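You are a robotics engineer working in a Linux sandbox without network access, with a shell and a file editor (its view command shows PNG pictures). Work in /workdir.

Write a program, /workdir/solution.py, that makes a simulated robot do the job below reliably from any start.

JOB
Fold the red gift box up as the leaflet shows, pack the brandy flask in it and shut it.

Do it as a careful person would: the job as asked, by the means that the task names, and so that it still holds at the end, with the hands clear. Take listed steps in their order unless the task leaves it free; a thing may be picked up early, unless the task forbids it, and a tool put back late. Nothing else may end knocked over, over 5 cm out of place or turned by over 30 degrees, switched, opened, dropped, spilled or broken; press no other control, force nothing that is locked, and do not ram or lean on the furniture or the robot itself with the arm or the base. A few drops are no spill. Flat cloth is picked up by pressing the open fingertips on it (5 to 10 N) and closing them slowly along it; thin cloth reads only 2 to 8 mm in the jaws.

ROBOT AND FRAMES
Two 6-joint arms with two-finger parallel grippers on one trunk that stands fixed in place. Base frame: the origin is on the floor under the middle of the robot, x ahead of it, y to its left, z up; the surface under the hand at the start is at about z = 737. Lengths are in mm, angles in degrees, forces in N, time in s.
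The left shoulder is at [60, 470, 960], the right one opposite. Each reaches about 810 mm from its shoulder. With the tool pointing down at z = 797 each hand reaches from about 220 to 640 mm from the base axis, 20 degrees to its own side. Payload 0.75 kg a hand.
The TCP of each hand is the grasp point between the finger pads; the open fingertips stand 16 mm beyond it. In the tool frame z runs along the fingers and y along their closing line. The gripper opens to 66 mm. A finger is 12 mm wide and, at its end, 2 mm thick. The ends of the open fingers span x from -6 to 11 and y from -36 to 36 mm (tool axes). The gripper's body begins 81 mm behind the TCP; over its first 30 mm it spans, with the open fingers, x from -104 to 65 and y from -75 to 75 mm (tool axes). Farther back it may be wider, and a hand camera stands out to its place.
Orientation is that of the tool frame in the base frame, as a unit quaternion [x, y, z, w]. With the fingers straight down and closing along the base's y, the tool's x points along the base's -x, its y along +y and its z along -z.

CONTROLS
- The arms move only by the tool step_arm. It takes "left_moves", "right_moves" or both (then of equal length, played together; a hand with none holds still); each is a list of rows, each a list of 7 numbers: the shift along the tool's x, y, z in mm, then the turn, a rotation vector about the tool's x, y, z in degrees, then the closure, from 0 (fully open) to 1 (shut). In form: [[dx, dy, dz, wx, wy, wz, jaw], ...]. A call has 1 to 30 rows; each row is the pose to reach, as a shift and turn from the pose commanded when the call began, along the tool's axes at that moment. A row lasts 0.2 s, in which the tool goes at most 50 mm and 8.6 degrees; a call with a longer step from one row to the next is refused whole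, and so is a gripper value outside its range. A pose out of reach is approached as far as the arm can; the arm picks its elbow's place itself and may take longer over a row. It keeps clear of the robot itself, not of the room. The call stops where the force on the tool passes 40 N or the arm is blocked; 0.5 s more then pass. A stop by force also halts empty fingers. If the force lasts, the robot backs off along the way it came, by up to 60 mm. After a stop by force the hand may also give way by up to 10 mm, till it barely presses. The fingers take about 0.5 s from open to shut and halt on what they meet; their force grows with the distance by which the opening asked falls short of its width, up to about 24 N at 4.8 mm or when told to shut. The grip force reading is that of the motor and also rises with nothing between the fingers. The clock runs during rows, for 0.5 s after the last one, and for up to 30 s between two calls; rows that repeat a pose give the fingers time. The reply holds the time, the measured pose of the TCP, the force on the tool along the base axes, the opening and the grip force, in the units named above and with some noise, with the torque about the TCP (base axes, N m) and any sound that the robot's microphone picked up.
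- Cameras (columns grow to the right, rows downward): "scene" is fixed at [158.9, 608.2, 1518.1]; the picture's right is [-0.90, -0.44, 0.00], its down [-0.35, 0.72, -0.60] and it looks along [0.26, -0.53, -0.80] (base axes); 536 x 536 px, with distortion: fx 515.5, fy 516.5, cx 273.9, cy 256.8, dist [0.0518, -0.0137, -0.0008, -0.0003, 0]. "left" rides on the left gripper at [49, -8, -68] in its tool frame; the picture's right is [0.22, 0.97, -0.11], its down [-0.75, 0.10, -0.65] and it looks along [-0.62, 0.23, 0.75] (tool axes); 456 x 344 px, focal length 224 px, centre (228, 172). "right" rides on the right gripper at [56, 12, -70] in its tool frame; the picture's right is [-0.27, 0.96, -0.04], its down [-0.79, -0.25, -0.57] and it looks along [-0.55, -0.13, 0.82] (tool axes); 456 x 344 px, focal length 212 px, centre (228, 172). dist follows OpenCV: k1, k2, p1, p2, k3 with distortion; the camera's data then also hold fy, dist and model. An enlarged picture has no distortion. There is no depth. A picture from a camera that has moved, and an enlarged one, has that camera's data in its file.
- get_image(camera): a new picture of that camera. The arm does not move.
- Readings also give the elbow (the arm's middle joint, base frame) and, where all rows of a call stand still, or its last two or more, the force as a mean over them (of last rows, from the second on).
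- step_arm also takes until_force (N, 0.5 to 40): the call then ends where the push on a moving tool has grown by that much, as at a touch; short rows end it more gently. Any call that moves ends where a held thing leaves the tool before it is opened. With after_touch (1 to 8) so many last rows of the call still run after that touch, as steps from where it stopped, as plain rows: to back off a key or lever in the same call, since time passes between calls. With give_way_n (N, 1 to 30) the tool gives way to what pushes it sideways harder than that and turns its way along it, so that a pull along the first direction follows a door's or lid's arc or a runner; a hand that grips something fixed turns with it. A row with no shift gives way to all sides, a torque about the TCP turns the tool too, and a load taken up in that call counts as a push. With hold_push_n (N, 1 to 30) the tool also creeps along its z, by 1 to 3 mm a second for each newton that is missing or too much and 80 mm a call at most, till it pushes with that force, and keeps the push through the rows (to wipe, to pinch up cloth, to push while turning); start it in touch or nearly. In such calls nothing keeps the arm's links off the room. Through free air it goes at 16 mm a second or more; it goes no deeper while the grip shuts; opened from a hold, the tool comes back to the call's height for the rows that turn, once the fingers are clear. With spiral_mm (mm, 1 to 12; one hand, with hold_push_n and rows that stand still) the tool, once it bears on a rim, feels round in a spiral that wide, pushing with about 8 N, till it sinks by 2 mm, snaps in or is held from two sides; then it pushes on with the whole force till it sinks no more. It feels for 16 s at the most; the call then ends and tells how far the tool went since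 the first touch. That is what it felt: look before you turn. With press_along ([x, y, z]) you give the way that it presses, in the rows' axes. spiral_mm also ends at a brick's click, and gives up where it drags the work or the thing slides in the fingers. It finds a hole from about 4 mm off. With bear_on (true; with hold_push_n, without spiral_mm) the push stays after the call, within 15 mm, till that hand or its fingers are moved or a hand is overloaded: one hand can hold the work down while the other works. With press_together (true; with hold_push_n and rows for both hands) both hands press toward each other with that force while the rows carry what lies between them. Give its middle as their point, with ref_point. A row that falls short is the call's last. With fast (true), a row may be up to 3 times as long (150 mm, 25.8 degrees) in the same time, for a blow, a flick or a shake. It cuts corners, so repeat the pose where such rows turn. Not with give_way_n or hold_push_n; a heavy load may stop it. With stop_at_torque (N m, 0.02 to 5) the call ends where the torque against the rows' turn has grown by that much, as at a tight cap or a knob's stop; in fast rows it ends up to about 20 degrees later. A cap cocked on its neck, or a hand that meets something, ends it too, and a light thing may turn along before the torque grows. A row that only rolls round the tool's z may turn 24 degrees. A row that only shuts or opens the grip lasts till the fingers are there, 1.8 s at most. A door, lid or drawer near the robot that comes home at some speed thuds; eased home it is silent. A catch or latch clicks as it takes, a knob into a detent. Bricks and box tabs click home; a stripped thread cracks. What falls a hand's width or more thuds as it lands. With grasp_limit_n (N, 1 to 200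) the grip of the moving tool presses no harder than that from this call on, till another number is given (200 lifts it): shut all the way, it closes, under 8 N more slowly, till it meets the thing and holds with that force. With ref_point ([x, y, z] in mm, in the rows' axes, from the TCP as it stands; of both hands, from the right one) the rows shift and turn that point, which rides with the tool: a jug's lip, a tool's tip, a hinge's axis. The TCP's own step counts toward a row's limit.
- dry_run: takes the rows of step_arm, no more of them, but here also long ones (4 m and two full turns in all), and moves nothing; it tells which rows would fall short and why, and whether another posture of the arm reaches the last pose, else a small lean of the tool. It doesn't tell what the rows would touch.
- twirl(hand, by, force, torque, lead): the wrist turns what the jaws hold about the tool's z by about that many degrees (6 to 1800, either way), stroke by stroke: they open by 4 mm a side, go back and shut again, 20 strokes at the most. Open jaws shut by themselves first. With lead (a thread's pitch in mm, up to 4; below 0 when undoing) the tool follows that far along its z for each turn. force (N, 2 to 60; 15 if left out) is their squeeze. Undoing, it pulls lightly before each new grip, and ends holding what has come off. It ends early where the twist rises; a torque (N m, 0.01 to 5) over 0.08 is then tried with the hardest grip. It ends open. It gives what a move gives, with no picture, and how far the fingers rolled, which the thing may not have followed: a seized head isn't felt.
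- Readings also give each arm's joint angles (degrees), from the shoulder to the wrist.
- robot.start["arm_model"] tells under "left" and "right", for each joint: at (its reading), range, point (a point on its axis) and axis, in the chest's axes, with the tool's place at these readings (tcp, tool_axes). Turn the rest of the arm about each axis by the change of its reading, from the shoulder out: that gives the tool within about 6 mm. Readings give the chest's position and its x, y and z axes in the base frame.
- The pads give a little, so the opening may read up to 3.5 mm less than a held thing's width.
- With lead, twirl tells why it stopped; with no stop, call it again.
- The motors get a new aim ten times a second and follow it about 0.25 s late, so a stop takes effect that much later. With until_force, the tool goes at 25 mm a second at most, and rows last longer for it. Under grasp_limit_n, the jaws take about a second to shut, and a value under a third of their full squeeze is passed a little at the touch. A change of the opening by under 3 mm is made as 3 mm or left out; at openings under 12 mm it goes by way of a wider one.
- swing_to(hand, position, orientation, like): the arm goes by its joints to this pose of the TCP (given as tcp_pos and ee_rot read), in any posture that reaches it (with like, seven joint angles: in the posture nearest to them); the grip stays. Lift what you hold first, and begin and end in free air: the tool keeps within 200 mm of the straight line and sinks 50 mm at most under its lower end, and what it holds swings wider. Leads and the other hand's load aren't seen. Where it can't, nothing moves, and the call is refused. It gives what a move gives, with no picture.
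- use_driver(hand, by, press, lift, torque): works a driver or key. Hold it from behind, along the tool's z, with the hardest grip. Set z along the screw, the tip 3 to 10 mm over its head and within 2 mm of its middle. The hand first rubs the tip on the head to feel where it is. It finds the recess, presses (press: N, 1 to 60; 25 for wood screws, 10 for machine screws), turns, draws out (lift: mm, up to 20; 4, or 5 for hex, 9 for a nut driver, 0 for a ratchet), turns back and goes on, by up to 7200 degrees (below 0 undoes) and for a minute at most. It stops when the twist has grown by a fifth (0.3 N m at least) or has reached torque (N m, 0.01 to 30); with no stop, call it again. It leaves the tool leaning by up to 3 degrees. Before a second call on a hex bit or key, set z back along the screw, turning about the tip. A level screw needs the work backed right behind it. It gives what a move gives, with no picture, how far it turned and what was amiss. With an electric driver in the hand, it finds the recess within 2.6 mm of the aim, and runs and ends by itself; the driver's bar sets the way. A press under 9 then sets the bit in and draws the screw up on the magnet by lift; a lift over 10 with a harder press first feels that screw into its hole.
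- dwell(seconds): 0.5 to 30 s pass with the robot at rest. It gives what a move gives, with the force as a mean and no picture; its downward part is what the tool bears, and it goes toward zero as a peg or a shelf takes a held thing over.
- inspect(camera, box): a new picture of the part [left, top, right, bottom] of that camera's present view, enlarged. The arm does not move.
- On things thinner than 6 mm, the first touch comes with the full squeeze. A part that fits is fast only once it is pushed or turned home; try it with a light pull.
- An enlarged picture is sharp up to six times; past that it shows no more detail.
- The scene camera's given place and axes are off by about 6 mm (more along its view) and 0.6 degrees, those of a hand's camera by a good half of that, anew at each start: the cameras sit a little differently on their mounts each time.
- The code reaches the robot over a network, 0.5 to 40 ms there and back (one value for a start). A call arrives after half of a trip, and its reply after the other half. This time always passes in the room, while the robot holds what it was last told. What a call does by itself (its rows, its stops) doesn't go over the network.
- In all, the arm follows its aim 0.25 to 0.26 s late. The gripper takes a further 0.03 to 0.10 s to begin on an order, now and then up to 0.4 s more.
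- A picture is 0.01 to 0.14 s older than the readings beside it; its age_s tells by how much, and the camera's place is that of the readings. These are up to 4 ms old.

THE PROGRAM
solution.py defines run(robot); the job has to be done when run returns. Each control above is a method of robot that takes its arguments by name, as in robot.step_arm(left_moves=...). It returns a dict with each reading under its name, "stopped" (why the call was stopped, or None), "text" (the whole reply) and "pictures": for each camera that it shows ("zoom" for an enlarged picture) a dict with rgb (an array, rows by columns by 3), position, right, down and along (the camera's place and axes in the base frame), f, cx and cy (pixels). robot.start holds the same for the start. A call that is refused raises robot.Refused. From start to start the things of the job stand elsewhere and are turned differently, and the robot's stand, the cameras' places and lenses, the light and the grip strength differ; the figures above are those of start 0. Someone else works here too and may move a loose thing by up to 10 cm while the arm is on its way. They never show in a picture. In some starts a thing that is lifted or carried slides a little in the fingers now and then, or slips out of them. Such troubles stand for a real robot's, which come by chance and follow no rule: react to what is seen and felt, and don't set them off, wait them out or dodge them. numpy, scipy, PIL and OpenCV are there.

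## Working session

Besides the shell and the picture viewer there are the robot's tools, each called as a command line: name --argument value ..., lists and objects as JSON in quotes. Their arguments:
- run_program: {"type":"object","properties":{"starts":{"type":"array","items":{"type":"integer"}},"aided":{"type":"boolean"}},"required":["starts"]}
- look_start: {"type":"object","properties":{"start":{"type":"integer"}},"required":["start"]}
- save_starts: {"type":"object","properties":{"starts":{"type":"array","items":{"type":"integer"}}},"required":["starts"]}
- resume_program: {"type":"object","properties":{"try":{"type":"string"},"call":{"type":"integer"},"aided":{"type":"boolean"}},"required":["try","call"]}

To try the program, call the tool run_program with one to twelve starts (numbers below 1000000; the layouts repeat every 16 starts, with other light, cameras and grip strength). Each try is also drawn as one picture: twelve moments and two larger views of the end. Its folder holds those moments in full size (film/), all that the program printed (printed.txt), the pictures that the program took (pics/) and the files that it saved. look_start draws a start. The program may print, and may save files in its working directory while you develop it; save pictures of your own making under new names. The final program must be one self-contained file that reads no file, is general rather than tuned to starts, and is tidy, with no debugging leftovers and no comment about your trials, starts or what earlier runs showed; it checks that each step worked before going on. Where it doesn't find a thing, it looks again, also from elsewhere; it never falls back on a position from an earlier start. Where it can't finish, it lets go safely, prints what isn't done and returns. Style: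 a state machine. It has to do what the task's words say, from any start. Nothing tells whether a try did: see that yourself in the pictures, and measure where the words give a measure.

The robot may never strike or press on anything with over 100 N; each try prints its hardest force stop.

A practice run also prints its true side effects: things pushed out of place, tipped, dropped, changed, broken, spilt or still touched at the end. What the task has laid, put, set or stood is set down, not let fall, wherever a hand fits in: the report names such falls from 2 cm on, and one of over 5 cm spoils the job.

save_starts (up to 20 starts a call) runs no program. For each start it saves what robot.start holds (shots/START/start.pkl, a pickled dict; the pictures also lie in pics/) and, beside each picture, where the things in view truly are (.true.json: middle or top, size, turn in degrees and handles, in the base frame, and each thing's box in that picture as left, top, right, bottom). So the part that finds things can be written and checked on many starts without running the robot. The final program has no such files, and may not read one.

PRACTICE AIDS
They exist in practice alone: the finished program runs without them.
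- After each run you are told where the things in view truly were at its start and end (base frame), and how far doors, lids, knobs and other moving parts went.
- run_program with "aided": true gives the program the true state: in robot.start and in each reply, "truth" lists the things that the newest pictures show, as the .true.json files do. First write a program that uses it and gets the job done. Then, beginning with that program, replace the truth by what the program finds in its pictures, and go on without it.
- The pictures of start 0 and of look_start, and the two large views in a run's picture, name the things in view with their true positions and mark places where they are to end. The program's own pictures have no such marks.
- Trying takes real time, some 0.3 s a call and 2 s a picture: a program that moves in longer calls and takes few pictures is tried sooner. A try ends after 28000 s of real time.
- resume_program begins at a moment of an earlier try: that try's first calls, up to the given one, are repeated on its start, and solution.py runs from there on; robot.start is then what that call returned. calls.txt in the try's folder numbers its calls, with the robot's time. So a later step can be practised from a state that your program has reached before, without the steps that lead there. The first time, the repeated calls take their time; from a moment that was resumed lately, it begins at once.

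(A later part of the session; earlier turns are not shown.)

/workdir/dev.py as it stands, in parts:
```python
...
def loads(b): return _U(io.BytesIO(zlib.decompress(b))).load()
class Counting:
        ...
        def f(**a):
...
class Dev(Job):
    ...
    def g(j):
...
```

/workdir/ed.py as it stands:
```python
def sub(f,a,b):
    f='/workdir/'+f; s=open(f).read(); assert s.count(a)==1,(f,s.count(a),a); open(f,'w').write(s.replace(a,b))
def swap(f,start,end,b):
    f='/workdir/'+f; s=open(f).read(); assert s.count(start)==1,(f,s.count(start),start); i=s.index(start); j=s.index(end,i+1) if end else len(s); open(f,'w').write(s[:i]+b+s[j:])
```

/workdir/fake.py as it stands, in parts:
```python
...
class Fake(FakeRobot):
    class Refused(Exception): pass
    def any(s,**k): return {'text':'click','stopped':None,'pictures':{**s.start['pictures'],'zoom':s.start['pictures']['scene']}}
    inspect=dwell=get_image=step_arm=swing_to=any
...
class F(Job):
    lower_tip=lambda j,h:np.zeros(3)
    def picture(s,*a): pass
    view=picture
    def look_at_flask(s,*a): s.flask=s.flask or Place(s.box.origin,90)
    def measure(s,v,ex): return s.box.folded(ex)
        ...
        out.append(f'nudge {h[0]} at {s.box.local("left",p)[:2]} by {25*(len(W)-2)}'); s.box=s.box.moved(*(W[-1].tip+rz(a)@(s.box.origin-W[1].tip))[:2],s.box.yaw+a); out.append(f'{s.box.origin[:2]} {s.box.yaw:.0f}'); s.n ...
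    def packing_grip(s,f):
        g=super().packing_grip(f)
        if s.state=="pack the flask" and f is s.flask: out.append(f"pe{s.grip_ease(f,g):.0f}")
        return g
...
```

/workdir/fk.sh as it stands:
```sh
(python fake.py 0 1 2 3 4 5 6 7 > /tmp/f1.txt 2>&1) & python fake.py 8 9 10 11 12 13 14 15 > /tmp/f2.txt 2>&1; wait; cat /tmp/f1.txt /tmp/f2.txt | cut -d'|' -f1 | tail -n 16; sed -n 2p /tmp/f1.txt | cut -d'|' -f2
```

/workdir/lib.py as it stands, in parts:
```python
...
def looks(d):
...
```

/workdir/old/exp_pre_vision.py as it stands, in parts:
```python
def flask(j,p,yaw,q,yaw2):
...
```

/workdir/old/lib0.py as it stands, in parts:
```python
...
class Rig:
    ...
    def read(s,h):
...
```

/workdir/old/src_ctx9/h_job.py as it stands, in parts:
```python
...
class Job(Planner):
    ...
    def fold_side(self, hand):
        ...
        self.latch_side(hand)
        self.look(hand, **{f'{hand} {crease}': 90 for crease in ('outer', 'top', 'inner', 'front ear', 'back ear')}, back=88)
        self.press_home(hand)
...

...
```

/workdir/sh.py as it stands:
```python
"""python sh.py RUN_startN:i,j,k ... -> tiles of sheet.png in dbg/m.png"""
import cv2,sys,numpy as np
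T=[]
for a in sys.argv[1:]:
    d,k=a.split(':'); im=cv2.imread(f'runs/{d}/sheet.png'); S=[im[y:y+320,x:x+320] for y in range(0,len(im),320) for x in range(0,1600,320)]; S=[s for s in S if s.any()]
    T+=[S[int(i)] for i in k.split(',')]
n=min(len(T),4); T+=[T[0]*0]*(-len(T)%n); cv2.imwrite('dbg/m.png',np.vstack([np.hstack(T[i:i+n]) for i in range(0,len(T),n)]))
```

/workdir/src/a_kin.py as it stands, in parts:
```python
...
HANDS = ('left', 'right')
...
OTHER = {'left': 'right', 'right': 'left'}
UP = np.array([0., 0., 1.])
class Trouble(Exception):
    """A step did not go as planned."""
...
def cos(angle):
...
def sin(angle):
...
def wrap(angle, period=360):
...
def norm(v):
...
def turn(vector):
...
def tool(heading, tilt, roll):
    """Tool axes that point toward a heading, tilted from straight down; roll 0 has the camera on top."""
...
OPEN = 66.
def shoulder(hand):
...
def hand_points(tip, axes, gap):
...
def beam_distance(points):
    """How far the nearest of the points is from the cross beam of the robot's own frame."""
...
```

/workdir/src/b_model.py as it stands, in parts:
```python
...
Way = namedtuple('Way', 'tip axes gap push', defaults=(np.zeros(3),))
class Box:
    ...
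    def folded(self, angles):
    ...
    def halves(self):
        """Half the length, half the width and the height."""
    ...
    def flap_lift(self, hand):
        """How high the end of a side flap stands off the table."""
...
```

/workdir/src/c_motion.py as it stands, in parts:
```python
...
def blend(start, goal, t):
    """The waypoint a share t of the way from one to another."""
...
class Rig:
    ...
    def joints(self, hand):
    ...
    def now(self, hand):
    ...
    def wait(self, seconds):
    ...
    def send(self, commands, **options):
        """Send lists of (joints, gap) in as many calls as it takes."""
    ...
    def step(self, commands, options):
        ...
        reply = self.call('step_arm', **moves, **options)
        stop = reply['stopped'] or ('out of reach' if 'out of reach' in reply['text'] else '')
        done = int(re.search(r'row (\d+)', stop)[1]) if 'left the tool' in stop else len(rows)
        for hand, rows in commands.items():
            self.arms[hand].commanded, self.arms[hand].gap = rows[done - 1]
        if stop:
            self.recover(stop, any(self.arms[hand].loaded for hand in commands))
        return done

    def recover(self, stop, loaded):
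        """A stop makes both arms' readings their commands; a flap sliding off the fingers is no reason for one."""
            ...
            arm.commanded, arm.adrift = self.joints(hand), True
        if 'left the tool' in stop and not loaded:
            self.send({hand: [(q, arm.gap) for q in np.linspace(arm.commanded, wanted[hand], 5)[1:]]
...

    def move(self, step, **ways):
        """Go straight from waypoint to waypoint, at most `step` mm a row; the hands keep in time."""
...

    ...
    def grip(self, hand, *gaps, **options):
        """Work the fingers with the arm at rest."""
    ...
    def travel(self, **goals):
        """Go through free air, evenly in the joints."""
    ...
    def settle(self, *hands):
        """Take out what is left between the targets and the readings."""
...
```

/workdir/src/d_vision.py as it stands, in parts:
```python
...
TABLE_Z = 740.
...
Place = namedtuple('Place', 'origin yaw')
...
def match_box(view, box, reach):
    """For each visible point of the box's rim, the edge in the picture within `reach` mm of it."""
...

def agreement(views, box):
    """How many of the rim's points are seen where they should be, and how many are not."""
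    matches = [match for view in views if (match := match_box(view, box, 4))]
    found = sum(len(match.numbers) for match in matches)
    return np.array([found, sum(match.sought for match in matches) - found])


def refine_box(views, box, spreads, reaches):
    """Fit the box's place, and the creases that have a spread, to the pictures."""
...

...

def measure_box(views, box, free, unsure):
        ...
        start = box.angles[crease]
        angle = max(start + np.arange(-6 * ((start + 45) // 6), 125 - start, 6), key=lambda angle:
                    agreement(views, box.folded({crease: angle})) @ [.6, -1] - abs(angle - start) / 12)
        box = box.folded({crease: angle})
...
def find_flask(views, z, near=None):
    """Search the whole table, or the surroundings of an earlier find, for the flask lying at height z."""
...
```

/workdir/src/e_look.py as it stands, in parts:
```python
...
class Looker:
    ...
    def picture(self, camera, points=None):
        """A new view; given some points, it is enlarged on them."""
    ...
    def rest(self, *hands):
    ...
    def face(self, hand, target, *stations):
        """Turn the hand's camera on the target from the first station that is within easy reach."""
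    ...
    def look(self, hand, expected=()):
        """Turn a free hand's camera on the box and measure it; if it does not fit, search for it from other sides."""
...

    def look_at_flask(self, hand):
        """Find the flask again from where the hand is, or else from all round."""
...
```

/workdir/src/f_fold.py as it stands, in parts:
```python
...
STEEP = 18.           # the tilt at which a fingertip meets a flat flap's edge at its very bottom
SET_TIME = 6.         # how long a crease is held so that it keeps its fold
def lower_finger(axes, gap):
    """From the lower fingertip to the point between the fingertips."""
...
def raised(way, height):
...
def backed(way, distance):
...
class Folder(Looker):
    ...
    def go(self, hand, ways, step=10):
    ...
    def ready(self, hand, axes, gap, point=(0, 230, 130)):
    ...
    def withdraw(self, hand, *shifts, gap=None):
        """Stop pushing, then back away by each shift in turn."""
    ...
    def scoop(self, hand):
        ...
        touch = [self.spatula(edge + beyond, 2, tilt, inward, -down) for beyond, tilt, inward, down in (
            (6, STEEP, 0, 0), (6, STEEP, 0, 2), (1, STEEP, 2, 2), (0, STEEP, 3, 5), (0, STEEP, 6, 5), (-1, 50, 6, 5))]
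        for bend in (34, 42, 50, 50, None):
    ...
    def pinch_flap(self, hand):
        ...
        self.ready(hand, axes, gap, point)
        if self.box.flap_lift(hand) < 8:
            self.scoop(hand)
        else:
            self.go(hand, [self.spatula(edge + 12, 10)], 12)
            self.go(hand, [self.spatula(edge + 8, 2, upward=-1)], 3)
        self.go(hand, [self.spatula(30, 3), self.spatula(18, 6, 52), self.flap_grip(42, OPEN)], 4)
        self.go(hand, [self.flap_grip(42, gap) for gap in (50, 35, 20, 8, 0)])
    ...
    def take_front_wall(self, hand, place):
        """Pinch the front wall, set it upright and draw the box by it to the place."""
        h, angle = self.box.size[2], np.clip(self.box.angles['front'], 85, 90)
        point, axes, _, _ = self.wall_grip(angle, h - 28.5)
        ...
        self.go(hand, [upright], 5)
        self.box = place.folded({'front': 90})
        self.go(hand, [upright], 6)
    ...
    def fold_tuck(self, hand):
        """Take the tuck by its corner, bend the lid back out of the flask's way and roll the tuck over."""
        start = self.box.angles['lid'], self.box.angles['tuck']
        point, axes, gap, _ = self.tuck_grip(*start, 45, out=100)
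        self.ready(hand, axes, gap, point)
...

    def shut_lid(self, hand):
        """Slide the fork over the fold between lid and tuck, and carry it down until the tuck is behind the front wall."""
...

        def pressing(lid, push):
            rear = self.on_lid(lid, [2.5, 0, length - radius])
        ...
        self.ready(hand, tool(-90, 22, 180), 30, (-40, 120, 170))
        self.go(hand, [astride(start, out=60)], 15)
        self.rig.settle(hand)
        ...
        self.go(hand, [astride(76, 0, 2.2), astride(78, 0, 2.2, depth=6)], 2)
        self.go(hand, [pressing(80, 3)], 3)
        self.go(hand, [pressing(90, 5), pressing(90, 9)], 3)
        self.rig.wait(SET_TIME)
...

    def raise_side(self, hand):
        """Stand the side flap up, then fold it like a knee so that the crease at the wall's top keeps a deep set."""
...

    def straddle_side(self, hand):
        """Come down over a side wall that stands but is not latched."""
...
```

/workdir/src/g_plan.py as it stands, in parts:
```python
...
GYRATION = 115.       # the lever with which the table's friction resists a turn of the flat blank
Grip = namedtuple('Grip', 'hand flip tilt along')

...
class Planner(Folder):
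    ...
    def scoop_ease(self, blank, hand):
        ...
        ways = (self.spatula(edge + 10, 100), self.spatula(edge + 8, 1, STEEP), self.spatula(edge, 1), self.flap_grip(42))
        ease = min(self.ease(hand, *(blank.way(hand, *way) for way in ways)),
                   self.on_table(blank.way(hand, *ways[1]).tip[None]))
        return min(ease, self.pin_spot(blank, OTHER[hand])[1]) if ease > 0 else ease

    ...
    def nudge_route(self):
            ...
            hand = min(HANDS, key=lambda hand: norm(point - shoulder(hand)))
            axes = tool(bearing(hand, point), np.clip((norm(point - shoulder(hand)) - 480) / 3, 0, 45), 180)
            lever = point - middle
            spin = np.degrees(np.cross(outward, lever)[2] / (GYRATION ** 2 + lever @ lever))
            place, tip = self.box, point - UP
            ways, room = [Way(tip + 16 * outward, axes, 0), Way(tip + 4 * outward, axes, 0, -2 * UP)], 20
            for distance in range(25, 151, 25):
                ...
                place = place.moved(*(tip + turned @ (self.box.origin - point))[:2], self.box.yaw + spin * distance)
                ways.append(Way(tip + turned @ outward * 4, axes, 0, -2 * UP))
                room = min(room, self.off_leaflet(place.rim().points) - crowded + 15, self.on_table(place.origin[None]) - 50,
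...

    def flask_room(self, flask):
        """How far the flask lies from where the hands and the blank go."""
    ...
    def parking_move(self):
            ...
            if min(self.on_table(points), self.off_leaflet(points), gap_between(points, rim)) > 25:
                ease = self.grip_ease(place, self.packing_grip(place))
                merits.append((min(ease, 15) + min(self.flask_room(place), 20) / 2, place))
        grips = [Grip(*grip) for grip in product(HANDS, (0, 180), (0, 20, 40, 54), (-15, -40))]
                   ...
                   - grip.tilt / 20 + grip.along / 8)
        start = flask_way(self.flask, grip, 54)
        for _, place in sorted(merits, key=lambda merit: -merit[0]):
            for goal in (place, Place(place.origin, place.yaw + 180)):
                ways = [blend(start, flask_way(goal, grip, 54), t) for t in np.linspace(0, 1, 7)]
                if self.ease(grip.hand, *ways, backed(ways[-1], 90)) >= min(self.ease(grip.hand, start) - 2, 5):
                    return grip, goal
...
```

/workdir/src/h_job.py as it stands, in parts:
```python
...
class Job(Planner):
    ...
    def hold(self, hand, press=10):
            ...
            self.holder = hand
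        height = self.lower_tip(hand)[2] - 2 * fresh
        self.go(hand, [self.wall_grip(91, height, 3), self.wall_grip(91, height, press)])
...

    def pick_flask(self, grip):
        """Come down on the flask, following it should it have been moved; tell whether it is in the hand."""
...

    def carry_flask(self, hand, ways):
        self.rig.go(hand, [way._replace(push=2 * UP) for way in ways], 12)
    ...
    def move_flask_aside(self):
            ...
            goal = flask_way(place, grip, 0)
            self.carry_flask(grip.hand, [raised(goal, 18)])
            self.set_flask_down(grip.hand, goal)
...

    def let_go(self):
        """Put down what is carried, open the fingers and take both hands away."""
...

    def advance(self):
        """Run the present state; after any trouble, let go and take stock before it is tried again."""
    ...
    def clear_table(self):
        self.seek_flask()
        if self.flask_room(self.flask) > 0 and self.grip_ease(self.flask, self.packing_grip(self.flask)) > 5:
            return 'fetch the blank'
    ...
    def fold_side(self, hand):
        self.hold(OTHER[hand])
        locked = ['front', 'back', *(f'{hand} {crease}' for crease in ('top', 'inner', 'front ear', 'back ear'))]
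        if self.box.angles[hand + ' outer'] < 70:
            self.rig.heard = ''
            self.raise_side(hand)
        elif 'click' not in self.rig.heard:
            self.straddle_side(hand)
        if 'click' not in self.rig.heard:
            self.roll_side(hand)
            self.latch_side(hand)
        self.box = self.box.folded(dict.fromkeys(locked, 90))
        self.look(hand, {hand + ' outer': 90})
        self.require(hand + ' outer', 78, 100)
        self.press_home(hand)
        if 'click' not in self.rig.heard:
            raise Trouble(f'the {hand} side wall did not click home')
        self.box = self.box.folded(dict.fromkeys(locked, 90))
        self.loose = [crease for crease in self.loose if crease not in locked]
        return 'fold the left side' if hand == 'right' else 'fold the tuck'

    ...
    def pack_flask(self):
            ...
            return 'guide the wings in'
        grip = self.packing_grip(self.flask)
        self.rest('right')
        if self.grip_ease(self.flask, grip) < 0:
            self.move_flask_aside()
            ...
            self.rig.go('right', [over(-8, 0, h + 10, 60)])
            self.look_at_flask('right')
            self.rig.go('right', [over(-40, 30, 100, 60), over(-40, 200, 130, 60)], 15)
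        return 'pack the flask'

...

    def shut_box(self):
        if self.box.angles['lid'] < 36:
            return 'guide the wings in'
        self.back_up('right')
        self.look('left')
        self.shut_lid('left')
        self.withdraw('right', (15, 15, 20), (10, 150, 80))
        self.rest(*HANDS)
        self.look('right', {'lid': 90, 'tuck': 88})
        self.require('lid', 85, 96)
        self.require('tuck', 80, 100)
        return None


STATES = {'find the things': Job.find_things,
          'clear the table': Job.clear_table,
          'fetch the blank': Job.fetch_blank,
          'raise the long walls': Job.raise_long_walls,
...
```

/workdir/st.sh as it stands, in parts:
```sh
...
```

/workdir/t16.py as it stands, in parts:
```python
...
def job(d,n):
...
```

View /workdir/dbg/m.png

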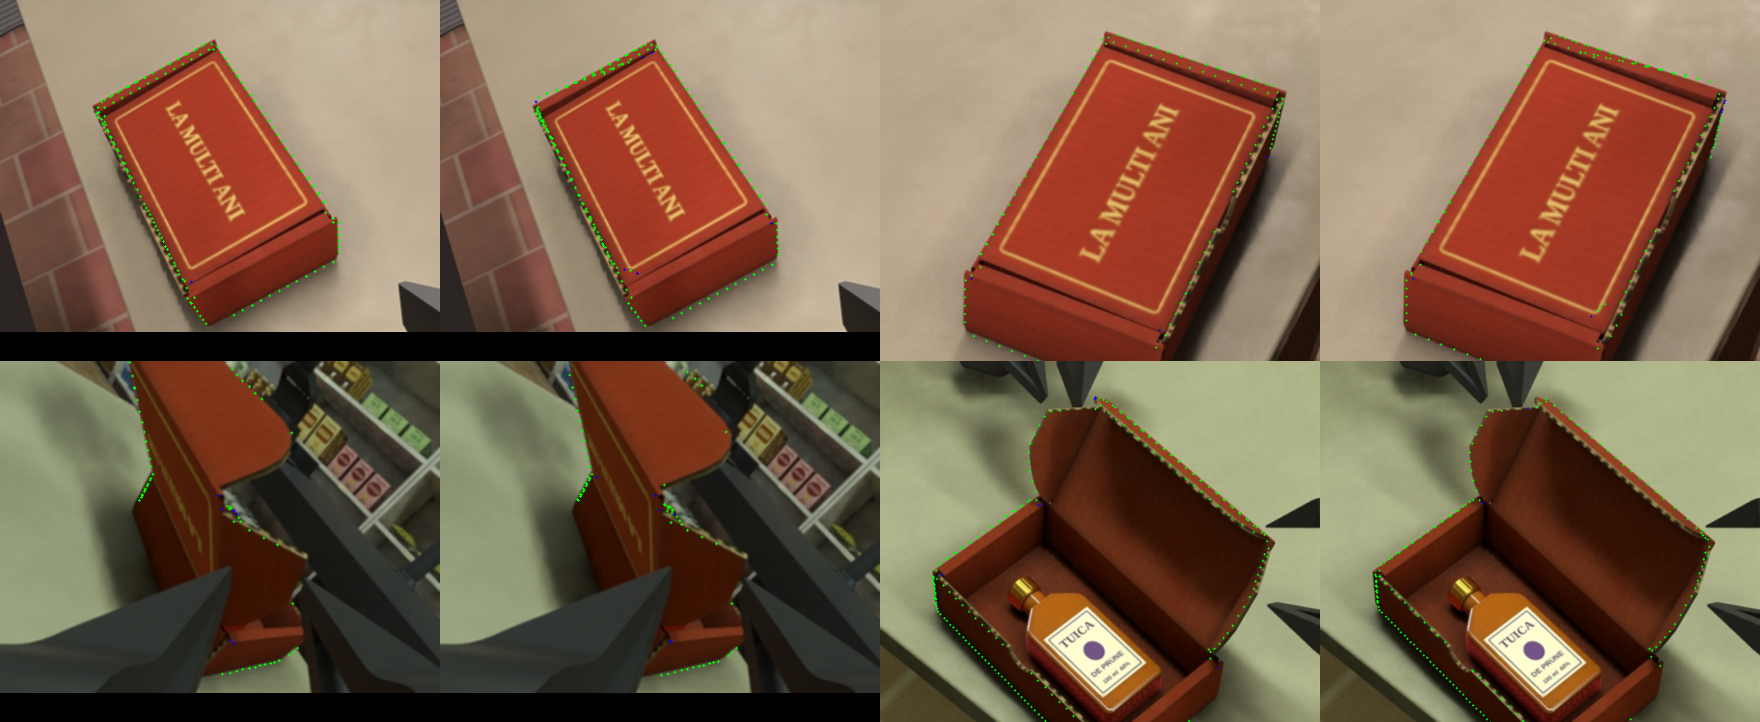

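```bash
cd /workdir && cat > e.py <<'E'
from ed import *
swap('src/f_fold.py',"    def raise_side(","    def straddle_side",'''    def spade(self, y, z, push=(0, 0), gap=OPEN, tilt=55):
        """The hand at a side flap, given by its lower fingertip as (beyond the wall, height)."""
        axes = tool(-90 + min(10, z / 3), tilt, 90)
        return [-18, self.box.halves[0] + y, z] + lower_finger(axes, gap), axes, gap, (0, *push)

    def under_side(self, angle, radius, tilt=55):
        return self.spade(radius * cos(angle) + 2 * sin(angle), 2 + radius * sin(angle),
                          (-2.7 * sin(angle), 2.7 * cos(angle)), OPEN, tilt)

    def kink_side(self, hand):
        """Stand the side flap up, then fold it like a knee so that the crease at the wall's top keeps a deep set."""
        h, at = self.box.size[2], self.spade

        def edge(y, z, push):
            return at(y * h - 17, z * h - 2, push, 40)

        point, axes, gap, _ = at(2 * h + 20, 90)
        self.ready(hand, axes, gap, point)
        self.go(hand, [at(2 * h + 16, 14)], 15)
        self.go(hand, [at(2 * h + 10, 5.5), at(h + 20, 6.5), at(38, 7)] + [self.under_side(a, 32) for a in (15, 30, 45, 60)], 5)
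        self.go(hand, [at(18, h + 5, (-2, 0)), at(0, h + 28, (-2, 0)), at(-30, h + 22, (-2, -1)), at(-h, h + 14, (-1, -2)),
                       edge(-1.04, 1.3, (-1, -2)), edge(-.45, 1.38, (0, -2.5)), edge(0, 1.33, (.5, -3)),
                       edge(.33, 1, (1, -4)), edge(.27, .78, (1.5, -5))], 5)
        self.rig.wait(SET_TIME)
        self.go(hand, [edge(.2, 1.3, (0, 0)), at(0, 2 * h), at(h + 16, 2 * h)], 8)

    def raise_side(self, hand):
        """Come down with the kinked flap between the jaws and lift it, so that its end passes high over the ears."""
        h = self.box.size[2]
        point, axes, gap, _ = self.spade(h + 16, 2 * h, tilt=45)
        self.ready(hand, axes, gap, point)
        self.go(hand, [self.spade(h + 12, 24, tilt=42)], 8)
        self.go(hand, [self.spade(h + 8, 8, tilt=42), self.spade(h - 10, 8, tilt=42)]
                + [self.under_side(a, h - 14, min(55, 40 + a / 4)) for a in (15, 30, 45, 60, 75)]
                + [self.spade(3, h - 10, (-2.5, 0)), self.fork((-49, h + 30), (3, h - 10), (-2.5, 0))], 4)

''')
sub('src/h_job.py',"""            self.rig.heard = ''
            self.raise_side(hand)
""","""            self.rig.heard = ''
            if self.box.angles[hand + ' inner'] < 55:
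                self.kink_side(hand)
                self.box = self.box.folded({hand + ' outer': 20, hand + ' inner': 80})
            self.raise_side(hand)
""")
sub('src/h_job.py',"""        self.box = self.box.folded(dict.fromkeys(locked, 90))
        self.look(hand, {hand + ' outer': 90})
        self.require(hand + ' outer', 78, 100)
        self.press_home(hand)
        if 'click' not in self.rig.heard:
            raise Trouble(f'the {hand} side wall did not click home')
        self.box = self.box.folded(dict.fromkeys(locked, 90))
        self.loose = [crease for crease in self.loose if crease not in locked]
""","""        if 'click' not in self.rig.heard:
            raise Trouble(f'the {hand} side wall did not click home')
        self.box = self.box.folded(dict.fromkeys(locked, 90))
        self.look(hand, {hand + ' outer': 90})
        self.require(hand + ' outer', 70, 110)
        self.press_home(hand)
        self.box = self.box.folded(dict.fromkeys(locked, 90))
        self.loose = [crease for crease in self.loose if crease not in locked]
""")
sub('src/h_job.py',"for crease in ('top', 'inner', 'front ear'","for crease in ('outer', 'top', 'inner', 'front ear'")
sub('src/h_job.py',"self.lower_tip(hand)[2] - 2 * fresh","self.lower_tip(hand)[2] - 2.5")
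swap('src/f_fold.py',"        h, angle = self.box.size[2], np.clip(","        self.box = place.folded",'''        h, angle = self.box.size[2], np.clip(self.box.angles['front'], 40, 90)
        point, axes, _, _ = self.wall_grip(max(angle, 85), 4 + (h - 32) * sin(angle))
        point = point + [-.35 * h * cos(angle), 0, 0]
        self.ready(hand, axes, OPEN, point + [0, 130, 130])
        self.go(hand, [(point + [0, 30, 75], axes, OPEN), (point + [-10, 0, 35], axes, OPEN), (point, axes, OPEN)], 15)
        self.rig.grip(hand, 55, 45, 35, 25, 15, 0, 0)
        upright = self.wall_grip(90, self.lower_tip(hand)[2] + 3)
        self.go(hand, [upright], 5)
        self.pinch(hand)
''')
sub('src/f_fold.py',"""            self.go(hand, [self.spatula(edge + 12, 10)], 12)
            self.go(hand, [self.spatula(edge + 8, 2, upward=-1)], 3)
        self.go(hand, [self.spatula(30, 3), self.spatula(18, 6, 52),""","""            self.go(hand, [self.spatula(edge + 14, 13)], 12)
            self.go(hand, [self.spatula(edge + 8, 5)], 3)
        self.go(hand, [self.spatula(edge - 12, 4.5), self.spatula(18, 7, 52),""")
sub('src/f_fold.py',"self.box.flap_lift(hand) < 8:","self.box.flap_lift(hand) < 12:")
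sub('src/f_fold.py',"(0, STEEP, 6, 5), (-1, 50, 6, 5))]","*((-t / 50, t, 6, 5) for t in np.linspace(STEEP, 50, 13)))]")
E
python e.py
bash st.sh 072_start1 553 583 115; grep -h "flap_lift\|slide_blank+3\|lay_blank+8" runs/072*/full.txt | cut -c1-80 | head -12
```

```text
553 back_up+7 [ 1 -1 0] t0 r 68,41,18 g0 F15
554 back_up+7 [ 1 -1 0] t0 r 70,38,20 g0 F6
555 back_up+8 [-3 -2 -3] t0 r 54,32,3 g0 F21
560 ready+1 [ 1 -1 -0] t0 l -41,121,168 g30 F8 r 60,29,3 g0 F20
561 shut_lid+14 [ 1 -1 -0] t0 l -64,-31,133 g30 F10 r 60,29,3 g0 F20
562 shut_lid+15 [ 1 -1 -0] t0 l -62,-32,134 g30 F4 r 60,29,3 g0 F21
563 shut_lid+15 [ 1 -1 -0] t0 l -62,-31,134 g30 F4 r 60,29,3 g0 F20
564 shut_lid+15 [ 1 -1 -0] t0 l -62,-29,131 g30 F3 r 60,29,3 g0 F20
565 shut_lid+16 lid=53 tuck=123 [ 3 1 -1] t0 l -11,-25,89 g33 F11 r 61,28,3 g0 F17
566 shut_lid+18 [ 3 1 -1] t0 l -12,-25,88 g33 F8 r 61,28,3 g0 F17
567 shut_lid+18 [ 3 0 -1] t1 l -11,-26,88 g33 F5 r 61,28,3 g0 F17
568 shut_lid+18 tuck=116 [ 2 -2 -0] t0 l -15,-28,89 g33 F4 r 61,28,3 g0 F18
569 shut_lid+19 lid=61 tuck=111 [ 2 -2 1] t0 l -24,-28,79 g30 F5 r 61,28,3 g0 F17
570 shut_lid+18 [ 2 -2 1] t0 l -24,-28,79 g30 F7 r 61,28,3 g0 F18
571 shut_lid+18 [ 2 -2 1] t0 l -24,-28,79 g30 F6 r 61,28,3 g0 F18
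572 shut_lid+18 [ 2 -3 2] t0 l -24,-30,80 g30 F6 r 61,28,3 g0 F17
573 shut_lid+19 [ 2 -5 3] t0 l -27,-32,76 g29 F6 r 61,28,3 g0 F17
574 shut_lid+18 lid=63 [ 2 -5 3] t0 l -27,-32,76 g29 F6 r 61,28,3 g0 F16
575 shut_lid+18 tuck=109 [ 2 -4 2] t0 l -28,-31,74 g30 F5 r 61,28,3 g0 F18
576 shut_lid+18 [ 2 -3 2] t0 l -28,-31,74 g30 F6 r 61,28,3 g0 F17
577 shut_lid+19 lid=71 [ 2 -3 2] t0 l -30,-31,65 g30 F7 r 61,28,3 g0 F17
578 shut_lid+18 [ 2 -3 2] t0 l -30,-31,65 g30 F5 r 61,28,3 g0 F17
579 shut_lid+18 [ 2 -3 2] t0 l -30,-31,65 g30 F5 r 61,28,3 g0 F17
580 shut_lid+18 [ 2 -2 2] t0 l -30,-30,65 g30 F9 r 61,28,3 g0 F16
581 shut_lid+19 [ 2 -2 1] t0 l -30,-29,65 g29 F7 r 61,28,3 g0 F16
  TROUBLE 581 ['shut_box', 'shut_lid', 'go', 'go'] a move ended early: out of reach
583 withdraw+4 [ 2 -2 1] t0 l -30,-29,65 g29 F6 r 61,28,3 g0 F16
107 slide_blank+3 li=5 lo=1 lt=1 [ 0 -10 0] t0 l 25,207,103 g66 F8
142 lay_blank+8 lbe=-1 li=7 lt=3 lid=6 ri=7 rt=3 [ 1 -8 0] t0 l 26,206,105 g66 F
119 slide_blank+3 li=4 lo=9 lt=1 [ 0 -11 -0] t0 l 24,192,103 g66 F7
154 lay_blank+8 li=6 lt=2 ri=8 rt=1 [ 0 -1 -0] t0 l 25,193,105 g66 F7 r 25,192,1
119 slide_blank+3 li=5 lo=1 lt=1 [-1 -9 0] t0 l 25,205,105 g66 F6
154 lay_blank+8 li=7 lt=2 lid=8 ri=8 rt=4 [ 0 1 -1] t0 l 25,205,105 g66 F7 r 24,
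131 slide_blank+3 li=8 lo=8 lt=1 [ 4 -10 2] t0 l 23,201,104 g66 F7
174 lay_blank+8 li=9 lt=1 lid=6 ri=12 rt=1 [ 3 -2 1] t0 l 23,201,103 g66 F7 r 24
128 slide_blank+3 li=6 lo=1 lt=1 [ 1 -7 1] t0 l 25,195,104 g66 F11
163 lay_blank+8 li=7 lt=4 ri=7 rt=4 [-0 -4 -0] t0 l 25,195,103 g66 F8 r 24,196,1
```

```bash
cd /workdir && cat > e.py <<'E'
from ed import *
swap('src/f_fold.py',"        if self.box.flap_lift(hand) < 12:","        self.go(hand, [self.spatula(edge - 12","        self.scoop(hand)\n")
sub('src/f_fold.py',"""[at(2 * h + 10, 5.5), at(h + 20, 6.5), at(38, 7)] + [self.under_side(a, 32) for a in (15, 30, 45, 60)], 5)""",
"""[at(2 * h + 10, 3), at(2 * h, 3), at(2 * h - 12, 7, (0, 2)), at(38, 7, (0, 2))]
                + [self.under_side(a, 32) for a in (15, 30, 45, 60)], 5)""")
E
python e.py; cat > t20.py <<'E'
from t16 import *
for d in sys.argv[1:]:
    eyes,L=loads(open(f'runs/{d}/looks.pkl','rb').read())
    print(d,*[f"{t.origin[0]:.0f},{t.origin[1]:.0f},{t.yaw:.0f}" for st,_,_,_,_,_,t,_ in L if st[:4] in('pack','guid','shut')])
E
python t20.py 072_start{0,1,6}; bash st.sh 072_start0 414 508 | grep "=\|back_up\|withdraw" | cut -c1-118; grep -h "out of reach" runs/072_start1/full.txt | head -1 | cut -c1-220
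```

```text
072_start0 357,16,-1 357,16,-1 357,16,-1 356,16,-1 356,17,0 356,18,1 358,20,5 361,24,10 354,26,7 351,25,5 342,16,2 342,16,2 335,16,-2 330,19,-1 324,19,-4 320,20,-5
072_start1 349,15,-0 347,14,-0 347,14,-0 346,17,1 345,20,1 344,23,3 343,25,6 342,28,12 338,32,14 334,31,11 332,33,17
072_start6 365,16,1 365,16,1 365,16,1 365,16,1 364,19,1 363,22,1 363,25,2 363,27,4 364,30,6 355,27,5 350,27,2 343,20,1 343,20,1
424 tip_lid+1 lw=99 lid=-25 rw=102 tuck=89 [-0 1 -0] t0 l 83,79,123 g28 F18 r 70,66,138 g50 F11
425 tip_lid+2 lw=102 [-1 1 -0] t0 l 83,79,124 g28 F7 r 70,66,138 g50 F7
426 tip_lid+2 lw=108 rw=108 [-1 1 -0] t0 l 81,76,125 g28 F7 r 69,64,139 g50 F4
431 tip_lid+1 back=91 lid=-6 [-0 1 0] t0 l 51,73,128 g28 F13 r 38,64,139 g50 F11
434 tip_lid+2 rw=105 [-0 2 1] t0 l 50,75,128 g28 F12 r 35,64,140 g50 F10
438 tip_lid+1 lw=103 lid=17 [ 0 -0 1] t0 l 21,76,120 g28 F10 r 4,66,126 g50 F7
441 tip_lid+2 tuck=86 [ 0 -0 1] t0 l 20,76,119 g28 F8 r 0,65,126 g50 F5
445 tip_lid+1 lid=34 tuck=82 [3 0 4] t0 l 3,75,104 g28 F9 r -17,66,109 g50 F4
452 tip_lid+1 lid=49 [3 2 5] t0 l -5,75,87 g28 F7 r -29,66,88 g50 F5
454 tip_lid+2 tuck=79 [3 2 5] t0 l -6,75,86 g28 F7 r -32,66,85 g50 F3
459 set_lid+9 lw=88 lid=76 rw=88 tuck=72 [-6 1 -2] t0 l -12,82,63 g22 F1 r -50,108,115 g50 F10
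460 withdraw+4 [-6 1 -2] t0 l -12,82,63 g22 F2 r -51,146,145 g50 F10
465 withdraw+4 [-6 1 -2] t0 l 0,158,131 g22 F9 r -51,146,145 g50 F9
472 ready+1 lid=53 [2 1 0] t0 r 82,175,76 g0 F12
473 back_up+6 [2 1 0] t0 r 69,40,20 g0 F17
474 back_up+7 [2 1 0] t0 r 71,40,21 g0 F18
475 back_up+7 [2 1 0] t0 r 73,41,18 g0 F18
476 back_up+7 [2 1 0] t0 r 73,41,17 g0 F16
477 back_up+8 [-1 -0 -2] t0 r 59,32,1 g0 F14
488 shut_lid+16 lid=55 tuck=127 [ 3 4 -2] t0 l -13,-24,90 g40 F10 r 63,29,1 g0 F12
491 shut_lid+18 tuck=120 [ 2 4 -2] t0 l -18,-25,90 g38 F10 r 63,29,1 g0 F13
492 shut_lid+19 lid=58 tuck=117 [ 2 3 -1] t0 l -22,-27,86 g37 F5 r 63,29,1 g0 F13
496 shut_lid+19 lid=64 [ 2 -1 -1] t0 l -27,-32,80 g37 F5 r 63,29,1 g0 F13
497 shut_lid+18 tuck=114 [ 2 -1 -1] t0 l -27,-32,79 g37 F1 r 63,29,1 g0 F13
500 shut_lid+19 lid=70 [ 2 -0 -1] t0 l -30,-31,70 g37 F6 r 63,29,1 g0 F13
502 shut_lid+20 lid=76 tuck=100 [-7 -9 -3] t0 l -45,-36,74 g33 F9 r 63,29,1 g0 F13
504 shut_lid+22 lid=91 tuck=88 [-7 -8 -3] t0 l -51,-32,58 g50 F8 r 63,29,1 g0 F13
506 withdraw+4 [-8 -8 -3] t0 l -62,93,159 g50 F9 r 63,29,1 g0 F14
507 withdraw+4 [-8 -8 -3] t0 l -63,94,159 g50 F10 r 90,196,97 g0 F15
  TEXT 581 ["left hand out of reach, approached as far as the arm can: row 2 (row 2: the arm would meet the robot's body; short by 5.0 mm and 2.0 degrees)", 'stops so far: 2, the hardest at 40 N']
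```

```bash
cd /workdir && sed -n 581,592p runs/072_start1/calls.txt | cut -c1-150; grep -h "TEXT 58[1-9]" runs/072_start1/full.txt | cut -c1-200; bash st.sh 072_start3 78 97 100; python - <<'E'
from t16 import *
for n in (77,87,103): print(job('072_start3',n).flask)
E
```

```text
581 1340.8 s step_arm
582 1340.8 s inspect
583 1341.7 s step_arm
584 1342.4 s step_arm
585 1343.7 s step_arm
586 1347.6 s step_arm
587 1348.4 s swing_to
588 1352.5 s step_arm
589 1357.8 s step_arm
590 1358.8 s dwell
591 1358.8 s inspect
592 1358.8 s inspect
  TEXT 581 ["left hand out of reach, approached as far as the arm can: row 2 (row 2: the arm would meet the robot's body; short by 5.0 mm and 2.0 degrees)", 'stops so far: 2, the hardest at 40 N']
  TEXT 583 ["left hand out of reach, approached as far as the arm can: row 1 (row 1: the arm would meet the robot's body; short by 14.0 mm and 2.0 degrees)", 'stops so far: 2, the hardest at 40 N']
  TEXT 585 ['stops so far: 2, the hardest at 40 N']
  TEXT 586 ['stops so far: 2, the hardest at 40 N']
  TEXT 587 ['stops so far: 2, the hardest at 40 N']
  TEXT 588 ['stops so far: 2, the hardest at 40 N']
  TEXT 589 ['stops so far: 2, the hardest at 40 N']
78 pick_flask+3 [ 0 0 -0] t0 r 50,232,118 g66 F10
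79 pick_flask+6 [ 0 0 -0] t0 r 90,236,40 g66 F10
80 pick_flask+7 [ 0 0 -0] t0 r 90,236,40 g66 F11
81 pick_flask+7 [ 0 0 -0] t0 r 91,236,39 g66 F11
82 pick_flask+7 [ 0 0 -0] t0 r 91,235,37 g66 F11
85 pick_flask+21 [ 0 0 -0] t0 r 53,229,124 g66 F12
88 pick_flask+3 [ 0 0 -0] t0 r 55,233,127 g66 F11
89 pick_flask+6 [ 0 0 -0] t0 r 85,235,41 g66 F11
90 pick_flask+7 [ 0 0 -0] t0 r 87,236,42 g66 F11
91 pick_flask+7 [ 0 0 -0] t0 r 87,233,40 g66 F9
94 pick_flask+13 [ 0 0 -0] t0 r 94,233,12 g66 F11
95 pick_flask+14 [ 0 0 -0] t0 r 95,232,12 g54 F8
96 carry_flask+1 [ 0 0 -0] t0 r 94,233,24 g54 F17
97 carry_flask+1 [ 0 0 -0] t0 r 155,570,29 g54 F9
Place(origin=array([452.,   0., 742.]), yaw=10)
Place(origin=array([417.,  -6., 742.]), yaw=np.int64(-167))
Place(origin=array([ 560., -310.,  742.]), yaw=np.float64(167.74467162505692))
```

```bash
cd /workdir && cat > e.py <<'E'
from ed import *
# motion: out of reach keeps the commands
sub('src/c_motion.py',"""        stop = reply['stopped'] or ('out of reach' if 'out of reach' in reply['text'] else '')
        done = int(re.search(r'row (\\d+)', stop)[1]) if 'left the tool' in stop else len(rows)
        for hand, rows in commands.items():
            self.arms[hand].commanded, self.arms[hand].gap = rows[done - 1]
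        if stop:
            self.recover(stop, any(self.arms[hand].loaded for hand in commands))
        return done
""","""        early = re.search(r'(?:stopped in|out of reach.*?) row (\\d+)', f"{reply['stopped']} {reply['text']}")
        done = min(int(early[1]), len(rows)) if early else len(rows)
        for hand, rows in commands.items():
            self.arms[hand].commanded, self.arms[hand].gap = rows[done - 1]
        if reply['stopped']:
            self.recover(reply['stopped'], any(self.arms[hand].loaded for hand in commands))
        elif early:
            self.give_up('a pose was out of reach', commands)
        return done

    def give_up(self, reason, hands):
        for hand in hands:
            arm = self.arms[hand]
            arm.target, arm.push, arm.adrift = self.joints(hand), np.zeros(3), True
        raise Trouble(reason)
""")
swap('src/c_motion.py',"        if 'left the tool' in stop and not loaded:","    def move(","""        if loaded or 'left the tool' not in stop:
            self.give_up(stop, HANDS)
        self.send({hand: [(q, arm.gap) for q in np.linspace(arm.commanded, wanted[hand], 5)[1:]]
                   for hand, arm in self.arms.items()})

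""")
# vision
swap('src/d_vision.py',"def agreement(","def refine_box",'''def agreement(views, box):
    """In how many places the rim is seen where it should be, and how many of its points are not."""
    matches = [match for view in views if (match := match_box(view, box, 4))]
    return np.array([sum(len(np.unique(match.pixels // 12, axis=0)) for match in matches),
                     sum(match.sought - len(match.numbers) for match in matches)])


''')
sub('src/d_vision.py',"125 - start, 6)","(94 if crease == 'lid' else 120) - start, 6)")
sub('src/d_vision.py',"@ [.6, -1]","@ [1, -1]")
swap('src/e_look.py',"    def look_at_flask(",None,'''    def glance_at_flask(self, hand):
        """Measure the flask's place finely from where the hand is; it is None if it is not about there."""
        self.rig.wait(.5)
        self.flask = find_flask([self.picture(hand)], self.box.origin[2], self.flask)

    def look_at_flask(self, hand):
        """Find the flask again from above, however it may have been turned."""
        self.face(hand, self.flask.origin, (-90, 5, 0, 300), (-60, 15, 0, 300), (-90, 30, 0, 340))
        views, z = [self.picture(hand)], self.box.origin[2]
        rough = find_flask(views, z)
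        self.flask = rough and find_flask(views, z, rough)

''')
swap('src/h_job.py',"    def pick_flask(","    def carry_flask",'''    def flask_lies_at(self, place):
        return self.flask and norm(self.flask.origin - place.origin) < 15 and abs(wrap(self.flask.yaw - place.yaw)) < 12

    def pick_flask(self, grip):
        """Come down on the flask, unless it has been moved meanwhile; tell whether it is in the hand."""
        hand, planned = grip.hand, self.flask
        self.look_at_flask(hand)
        if self.flask_lies_at(planned):
            planned = self.flask
            self.rig.travel(**{hand: raised(backed(flask_way(planned, grip, OPEN), 60), 70)})
            self.rig.go(hand, [raised(backed(flask_way(planned, grip, OPEN), 12), 20)], 15)
            self.rig.settle(hand)
            self.glance_at_flask(hand)
            if self.flask_lies_at(planned):
                way = flask_way(self.flask, grip, OPEN)
                self.rig.go(hand, [raised(way, 20), way], 6)
                self.rig.grip(hand, 50, 40, 0, 0)
                if 47 < self.rig.gap(hand) < 59 and self.rig.now(hand).tip[2] < way.tip[2] + 6:
                    self.rig.arms[hand].loaded, self.flask = True, None
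                    self.put_down = partial(self.set_flask_down, hand, way)
                    self.carry_flask(hand, [raised(self.rig.aim(hand), 16)])
                    return True
                self.rig.grip(hand, OPEN, OPEN, OPEN)
            self.rig.go(hand, [raised(backed(self.rig.aim(hand), 50), 60)], 15)
            self.flask = self.flask or planned
            self.look_at_flask(hand)
        self.rest(hand)
        return False

''')
sub('src/h_job.py',"[raised(goal, 18)]","[raised(goal, 16)]")
sub('src/h_job.py',"""            self.look_at_flask('right')
            self.rig.go('right', [over(-40, 30, 100, 60), over(-40, 200, 130, 60)], 15)
""","""            self.flask = Place(self.box.origin, self.box.yaw + 90 - grip.flip)
            self.glance_at_flask('right')
            self.rig.go('right', [over(-40, 30, 100, 60), over(-40, 200, 130, 60)], 15)
""")
sub('src/h_job.py',"self.grip_ease(self.flask, self.packing_grip(self.flask)) > 5","self.packing_grip(self.flask)[0] > 5")
sub('src/h_job.py',"""        grip = self.packing_grip(self.flask)
        self.rest('right')
        if self.grip_ease(self.flask, grip) < 0:""","""        ease, grip = self.packing_grip(self.flask)
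        if ease < 0:""")
swap('src/g_plan.py',"    def packing_grip(","    def flask_room",'''    def carrying_ease(self, flask, goal, grip):
        ways = [blend(flask_way(flask, grip, 54), flask_way(goal, grip, 54), t) for t in np.linspace(0, 1, 7)]
        return self.ease(grip.hand, *ways, backed(ways[-1], 90))

    def packing_grip(self, flask):
        """How easily, and by which grip, the right hand can bring the flask to the box."""
        beside = np.array([330, -225, flask.origin[2]])
        return max((min(self.grip_ease(flask, grip), self.carrying_ease(flask, Place(beside, 90 - grip.flip), grip)), grip)
                   for grip in (Grip('right', flip, 20, -15) for flip in (0, 180)))

''')
sub('src/g_plan.py',"""                ease = self.grip_ease(place, self.packing_grip(place))
                merits.append((min(ease, 15) + min""","""                merits.append((min(self.packing_grip(place)[0], 15) + min""")
sub('src/g_plan.py',"""        start = flask_way(self.flask, grip, 54)
""","""        least = min(self.ease(grip.hand, flask_way(self.flask, grip, 54)) - 2, 5)
""")
sub('src/g_plan.py',"""                ways = [blend(start, flask_way(goal, grip, 54), t) for t in np.linspace(0, 1, 7)]
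                if self.ease(grip.hand, *ways, backed(ways[-1], 90)) >= min(self.ease(grip.hand, start) - 2, 5):""","""                if self.carrying_ease(self.flask, goal, grip) >= least:""")
sub('src/g_plan.py',"""        ease = min(self.ease(hand, *(blank.way(hand, *way) for way in ways)),
                   self.on_table(blank.way(hand, *ways[1]).tip[None]))
""","""        tip = blank.way(hand, *ways[1]).tip
        ease = min(self.ease(hand, *(blank.way(hand, *way) for way in ways)), self.on_table(tip[None]),
                   (norm((tip - shoulder(hand))[:2]) - STIFF_REACH) / 4)
""")
sub('src/g_plan.py',"Grip = named","STIFF_REACH = 260.    # nearer to its base than this, an arm is too stiff to feel along the table\nGrip = named")
sub('src/g_plan.py',"""            axes = tool(bearing(hand, point), np.clip((norm(point - shoulder(hand)) - 480) / 3, 0, 45), 180)
""","""            tilt = np.clip((norm(point - shoulder(hand)) - 480) / 3, 0, 45)
            axes = turn(np.cross(outward, UP) * max(20 - tilt, 0)) @ tool(bearing(hand, point), tilt, 180)
""")
sub('src/g_plan.py',"place, tip = self.box, point - UP","place, tip = self.box, point")
sub('src/g_plan.py',"Way(tip + 4 * outward, axes, 0, -2 * UP)","Way(tip + 4 * outward, axes, 0, -UP)")
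sub('src/g_plan.py',"outward * 4, axes, 0, -2 * UP)","outward * 4, axes, 0, -UP)")
swap('src/h_job.py',"    def let_go(","    def advance",'''    def lift_off(self, hand):
        """Open the fingers and draw them out, but not toward the robot's frame if that is near."""
        if self.rig.arms[hand].gap < 12:
            self.rig.grip(hand, *[min(self.rig.gap(hand) + 16, OPEN)] * 3)
        aim = self.rig.aim(hand)._replace(push=0 * UP)
        least = aim.tip + [15 - beam_distance(hand_points(*aim[:3])), -np.inf, 0]
        ways = backed(raised(aim, 15), 45), backed(raised(aim, 70), 90)
        self.rig.go(hand, [way._replace(tip=np.maximum(way.tip, least)) for way in ways])

    def let_go(self):
        """Put down what is carried, open the fingers and take both hands away."""
        with suppress(Trouble):
            if self.put_down:
                self.put_down()
        for hand in sorted(HANDS, key=lambda hand: hand == self.holder):
            self.rig.arms[hand].loaded = False
            low = self.rig.now(hand).tip[2] < TABLE_Z + 190
            for step in (self.withdraw, self.lift_off) * int(low) + (self.rest,):
                with suppress(Trouble):
                    step(hand)
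        self.holder = self.put_down = None

''')
swap('src/h_job.py',"    def shut_box(","\n\nSTATES",'''    def shut_box(self):
        if self.box.angles['lid'] < 36:
            return 'guide the wings in'
        hand = 'right' if self.box.yaw > 0 else 'left'
        self.back_up(OTHER[hand])
        self.look(hand)
        self.ready(hand, tool(-90, 22, 180), 30, (-40, 120, 170))
        if self.box.angles['lid'] < 68:
            self.insert_tuck(hand)
        self.press_lid(hand)
        self.withdraw(OTHER[hand], (15, 15, 20), (10, 150, 80))
        self.rest(*HANDS)
        self.box = self.box.folded({'tuck': 88, 'left wing': 88, 'right wing': 88})
        self.look('right', {'lid': 90})
        self.require('lid', 85, 100)
        return None
''')
sub('src/f_fold.py',"def shut_lid(","def insert_tuck(")
swap('src/f_fold.py',"        def pressing(lid, push):","        self.go(hand, [astride(start, out=60)]","        start = self.box.angles['lid']\n")
sub('src/f_fold.py',"""        self.go(hand, [pressing(80, 3)], 3)
""","""
    def press_lid(self, hand):
        def pressing(lid, push, above=0.):
            rear = self.on_lid(lid, [2.5 + above, 0, self.box.size[1] - self.box.size[2] + 16.3])
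            return self.lid_fork(rear + [-50, 0, 4], rear, (0, 0, -push), -25)

        if self.lower_tip(hand)[2] > 120:
            self.go(hand, [pressing(80, 0, 45)])
        self.go(hand, [pressing(80, 3)], 3)
""")
E
python e.py; python - <<'E'
from ed import *
sub('fake.py',"def look_at_flask(s,*a): s.flask=s.flask or Place(s.box.origin,90)","def glance_at_flask(s,*a): pass\n    def look_at_flask(s,h): s.face(h, s.flask.origin, (-90, 5, 0, 300), (-60, 15, 0, 300), (-90, 30, 0, 340))")
sub('fake.py',"pe{s.grip_ease(f,g):.0f}","pe{g[0]:.0f}")
sub('fake.py',"lower_tip=lambda j,h:np.zeros(3)","lower_tip=lambda j,h:np.array([0,0,20.])")
sub('fake.py',"'text':'click'","'text':'click'*any(f.name=='latch_side' for f in __import__('traceback').extract_stack())")
E
bash fk.sh 2>&1 | cut -c1-200; cut -d'|' -f2 /tmp/f1.txt /tmp/f2.txt | tr ' ' '\n' | grep = | sort | uniq -c | tr -s ' \n' ' '
```

```text
0  [335.   0.] park r20,-15 e20 [ 520. -340.] pe17 
1  [335.   0.] park r0,-15 e30 [ 520. -340.] pe18 
2  [335.   0.] park r20,-15 e27 [ 520. -340.] nudge l at [190. 122.] by 100 [313. 189.] 2 pe18 
3  [285.   0.] park r40,-15 e11 [ 480. -340.] nudge l at [184. 120.] by 75 [252. 165.] 2 pe17 
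4  [305.   0.] park r0,-15 e33 [ 500. -340.] pe18 
5  [350.   0.] park l54,-40 e-8 [ 460. -190.] park r0,-15 e13 [ 540. -340.] nudge l at [130. 109.] by 75 [359. 104.] 19 pe18 
6  [375.  15.] park r40,-15 e18 [ 560. -340.] nudge l at [169. 119.] by 150 [386.  88.] -3 pe16 
7  [285.  30.] park r54,-15 e7 [ 460. -340.] pe18 
8  [285.   0.] park r0,-15 e19 [ 460. -340.] pe17 
9  [285.  30.] park r0,-15 e16 [ 460. -340.] nudge l at [-21. 197.] by 150 [294.  40.] -34 pe17 
10  [335.   0.] park r0,-15 e24 [ 520. -340.] nudge l at [177. 115.] by 100 [314.  46.] 25 pe16 
11  [335.   0.] park r0,-15 e27 [ 520. -340.] pe18 
12  [365.   0.] park r0,-15 e22 [ 560. -340.] nudge l at [182. 122.] by 125 [373.  90.] 4 pe17 
13  [335.   0.] park r0,-15 e0 [ 520. -340.] pe17 
14  [335.   0.] park r20,-15 e15 [ 520. -340.] pe18 
15  [335.   0.] park r40,-15 e12 [ 520. -340.] pe17 
 tip_lid.lreach=2 insert_tuck.lbeam=5 6s
 1 back_up.rleaf=5 1 back_up.rreach=0 3 back_up.rreach=5 1 carry_flask.lq4=4 1 carry_flask.lreach=-23 1 guide_wings.lleaf=-1 1 guide_wings.lreach=5 1 insert_tuck.lbeam=4 2 insert_tuck.lbeam=5 1 insert_tuck.lbeam=6 4 insert_tuck.lq4=5 3 insert_tuck.lq4=6 1 move_flask_aside.lreach=-18 1 pick_flask.lreach=-23 1 set_flask_down.lreach=-23 1 tip_lid.lleaf=-7 1 tip_lid.lreach=-0 1 tip_lid.lreach=-1 2 tip_lid.lreach=-10 2 tip_lid.lreach=-12 1 tip_lid.lreach=-14 1 tip_lid.lreach=-15 1 tip_lid.lreach=-6 2 tip_lid.lreach=-8 1 tip_lid.lreach=-9 1 tip_lid.lreach=1 1 tip_lid.lreach=2 1 tip_lid.lreach=4 1 twist_wing.rreach=-0 1 twist_wing.rreach=-1 2 twist_wing.rreach=-3 1 twist_wing.rreach=-4 2 twist_wing.rreach=1 2 twist_wing.rreach=2 3 twist_wing.rreach=4 
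```

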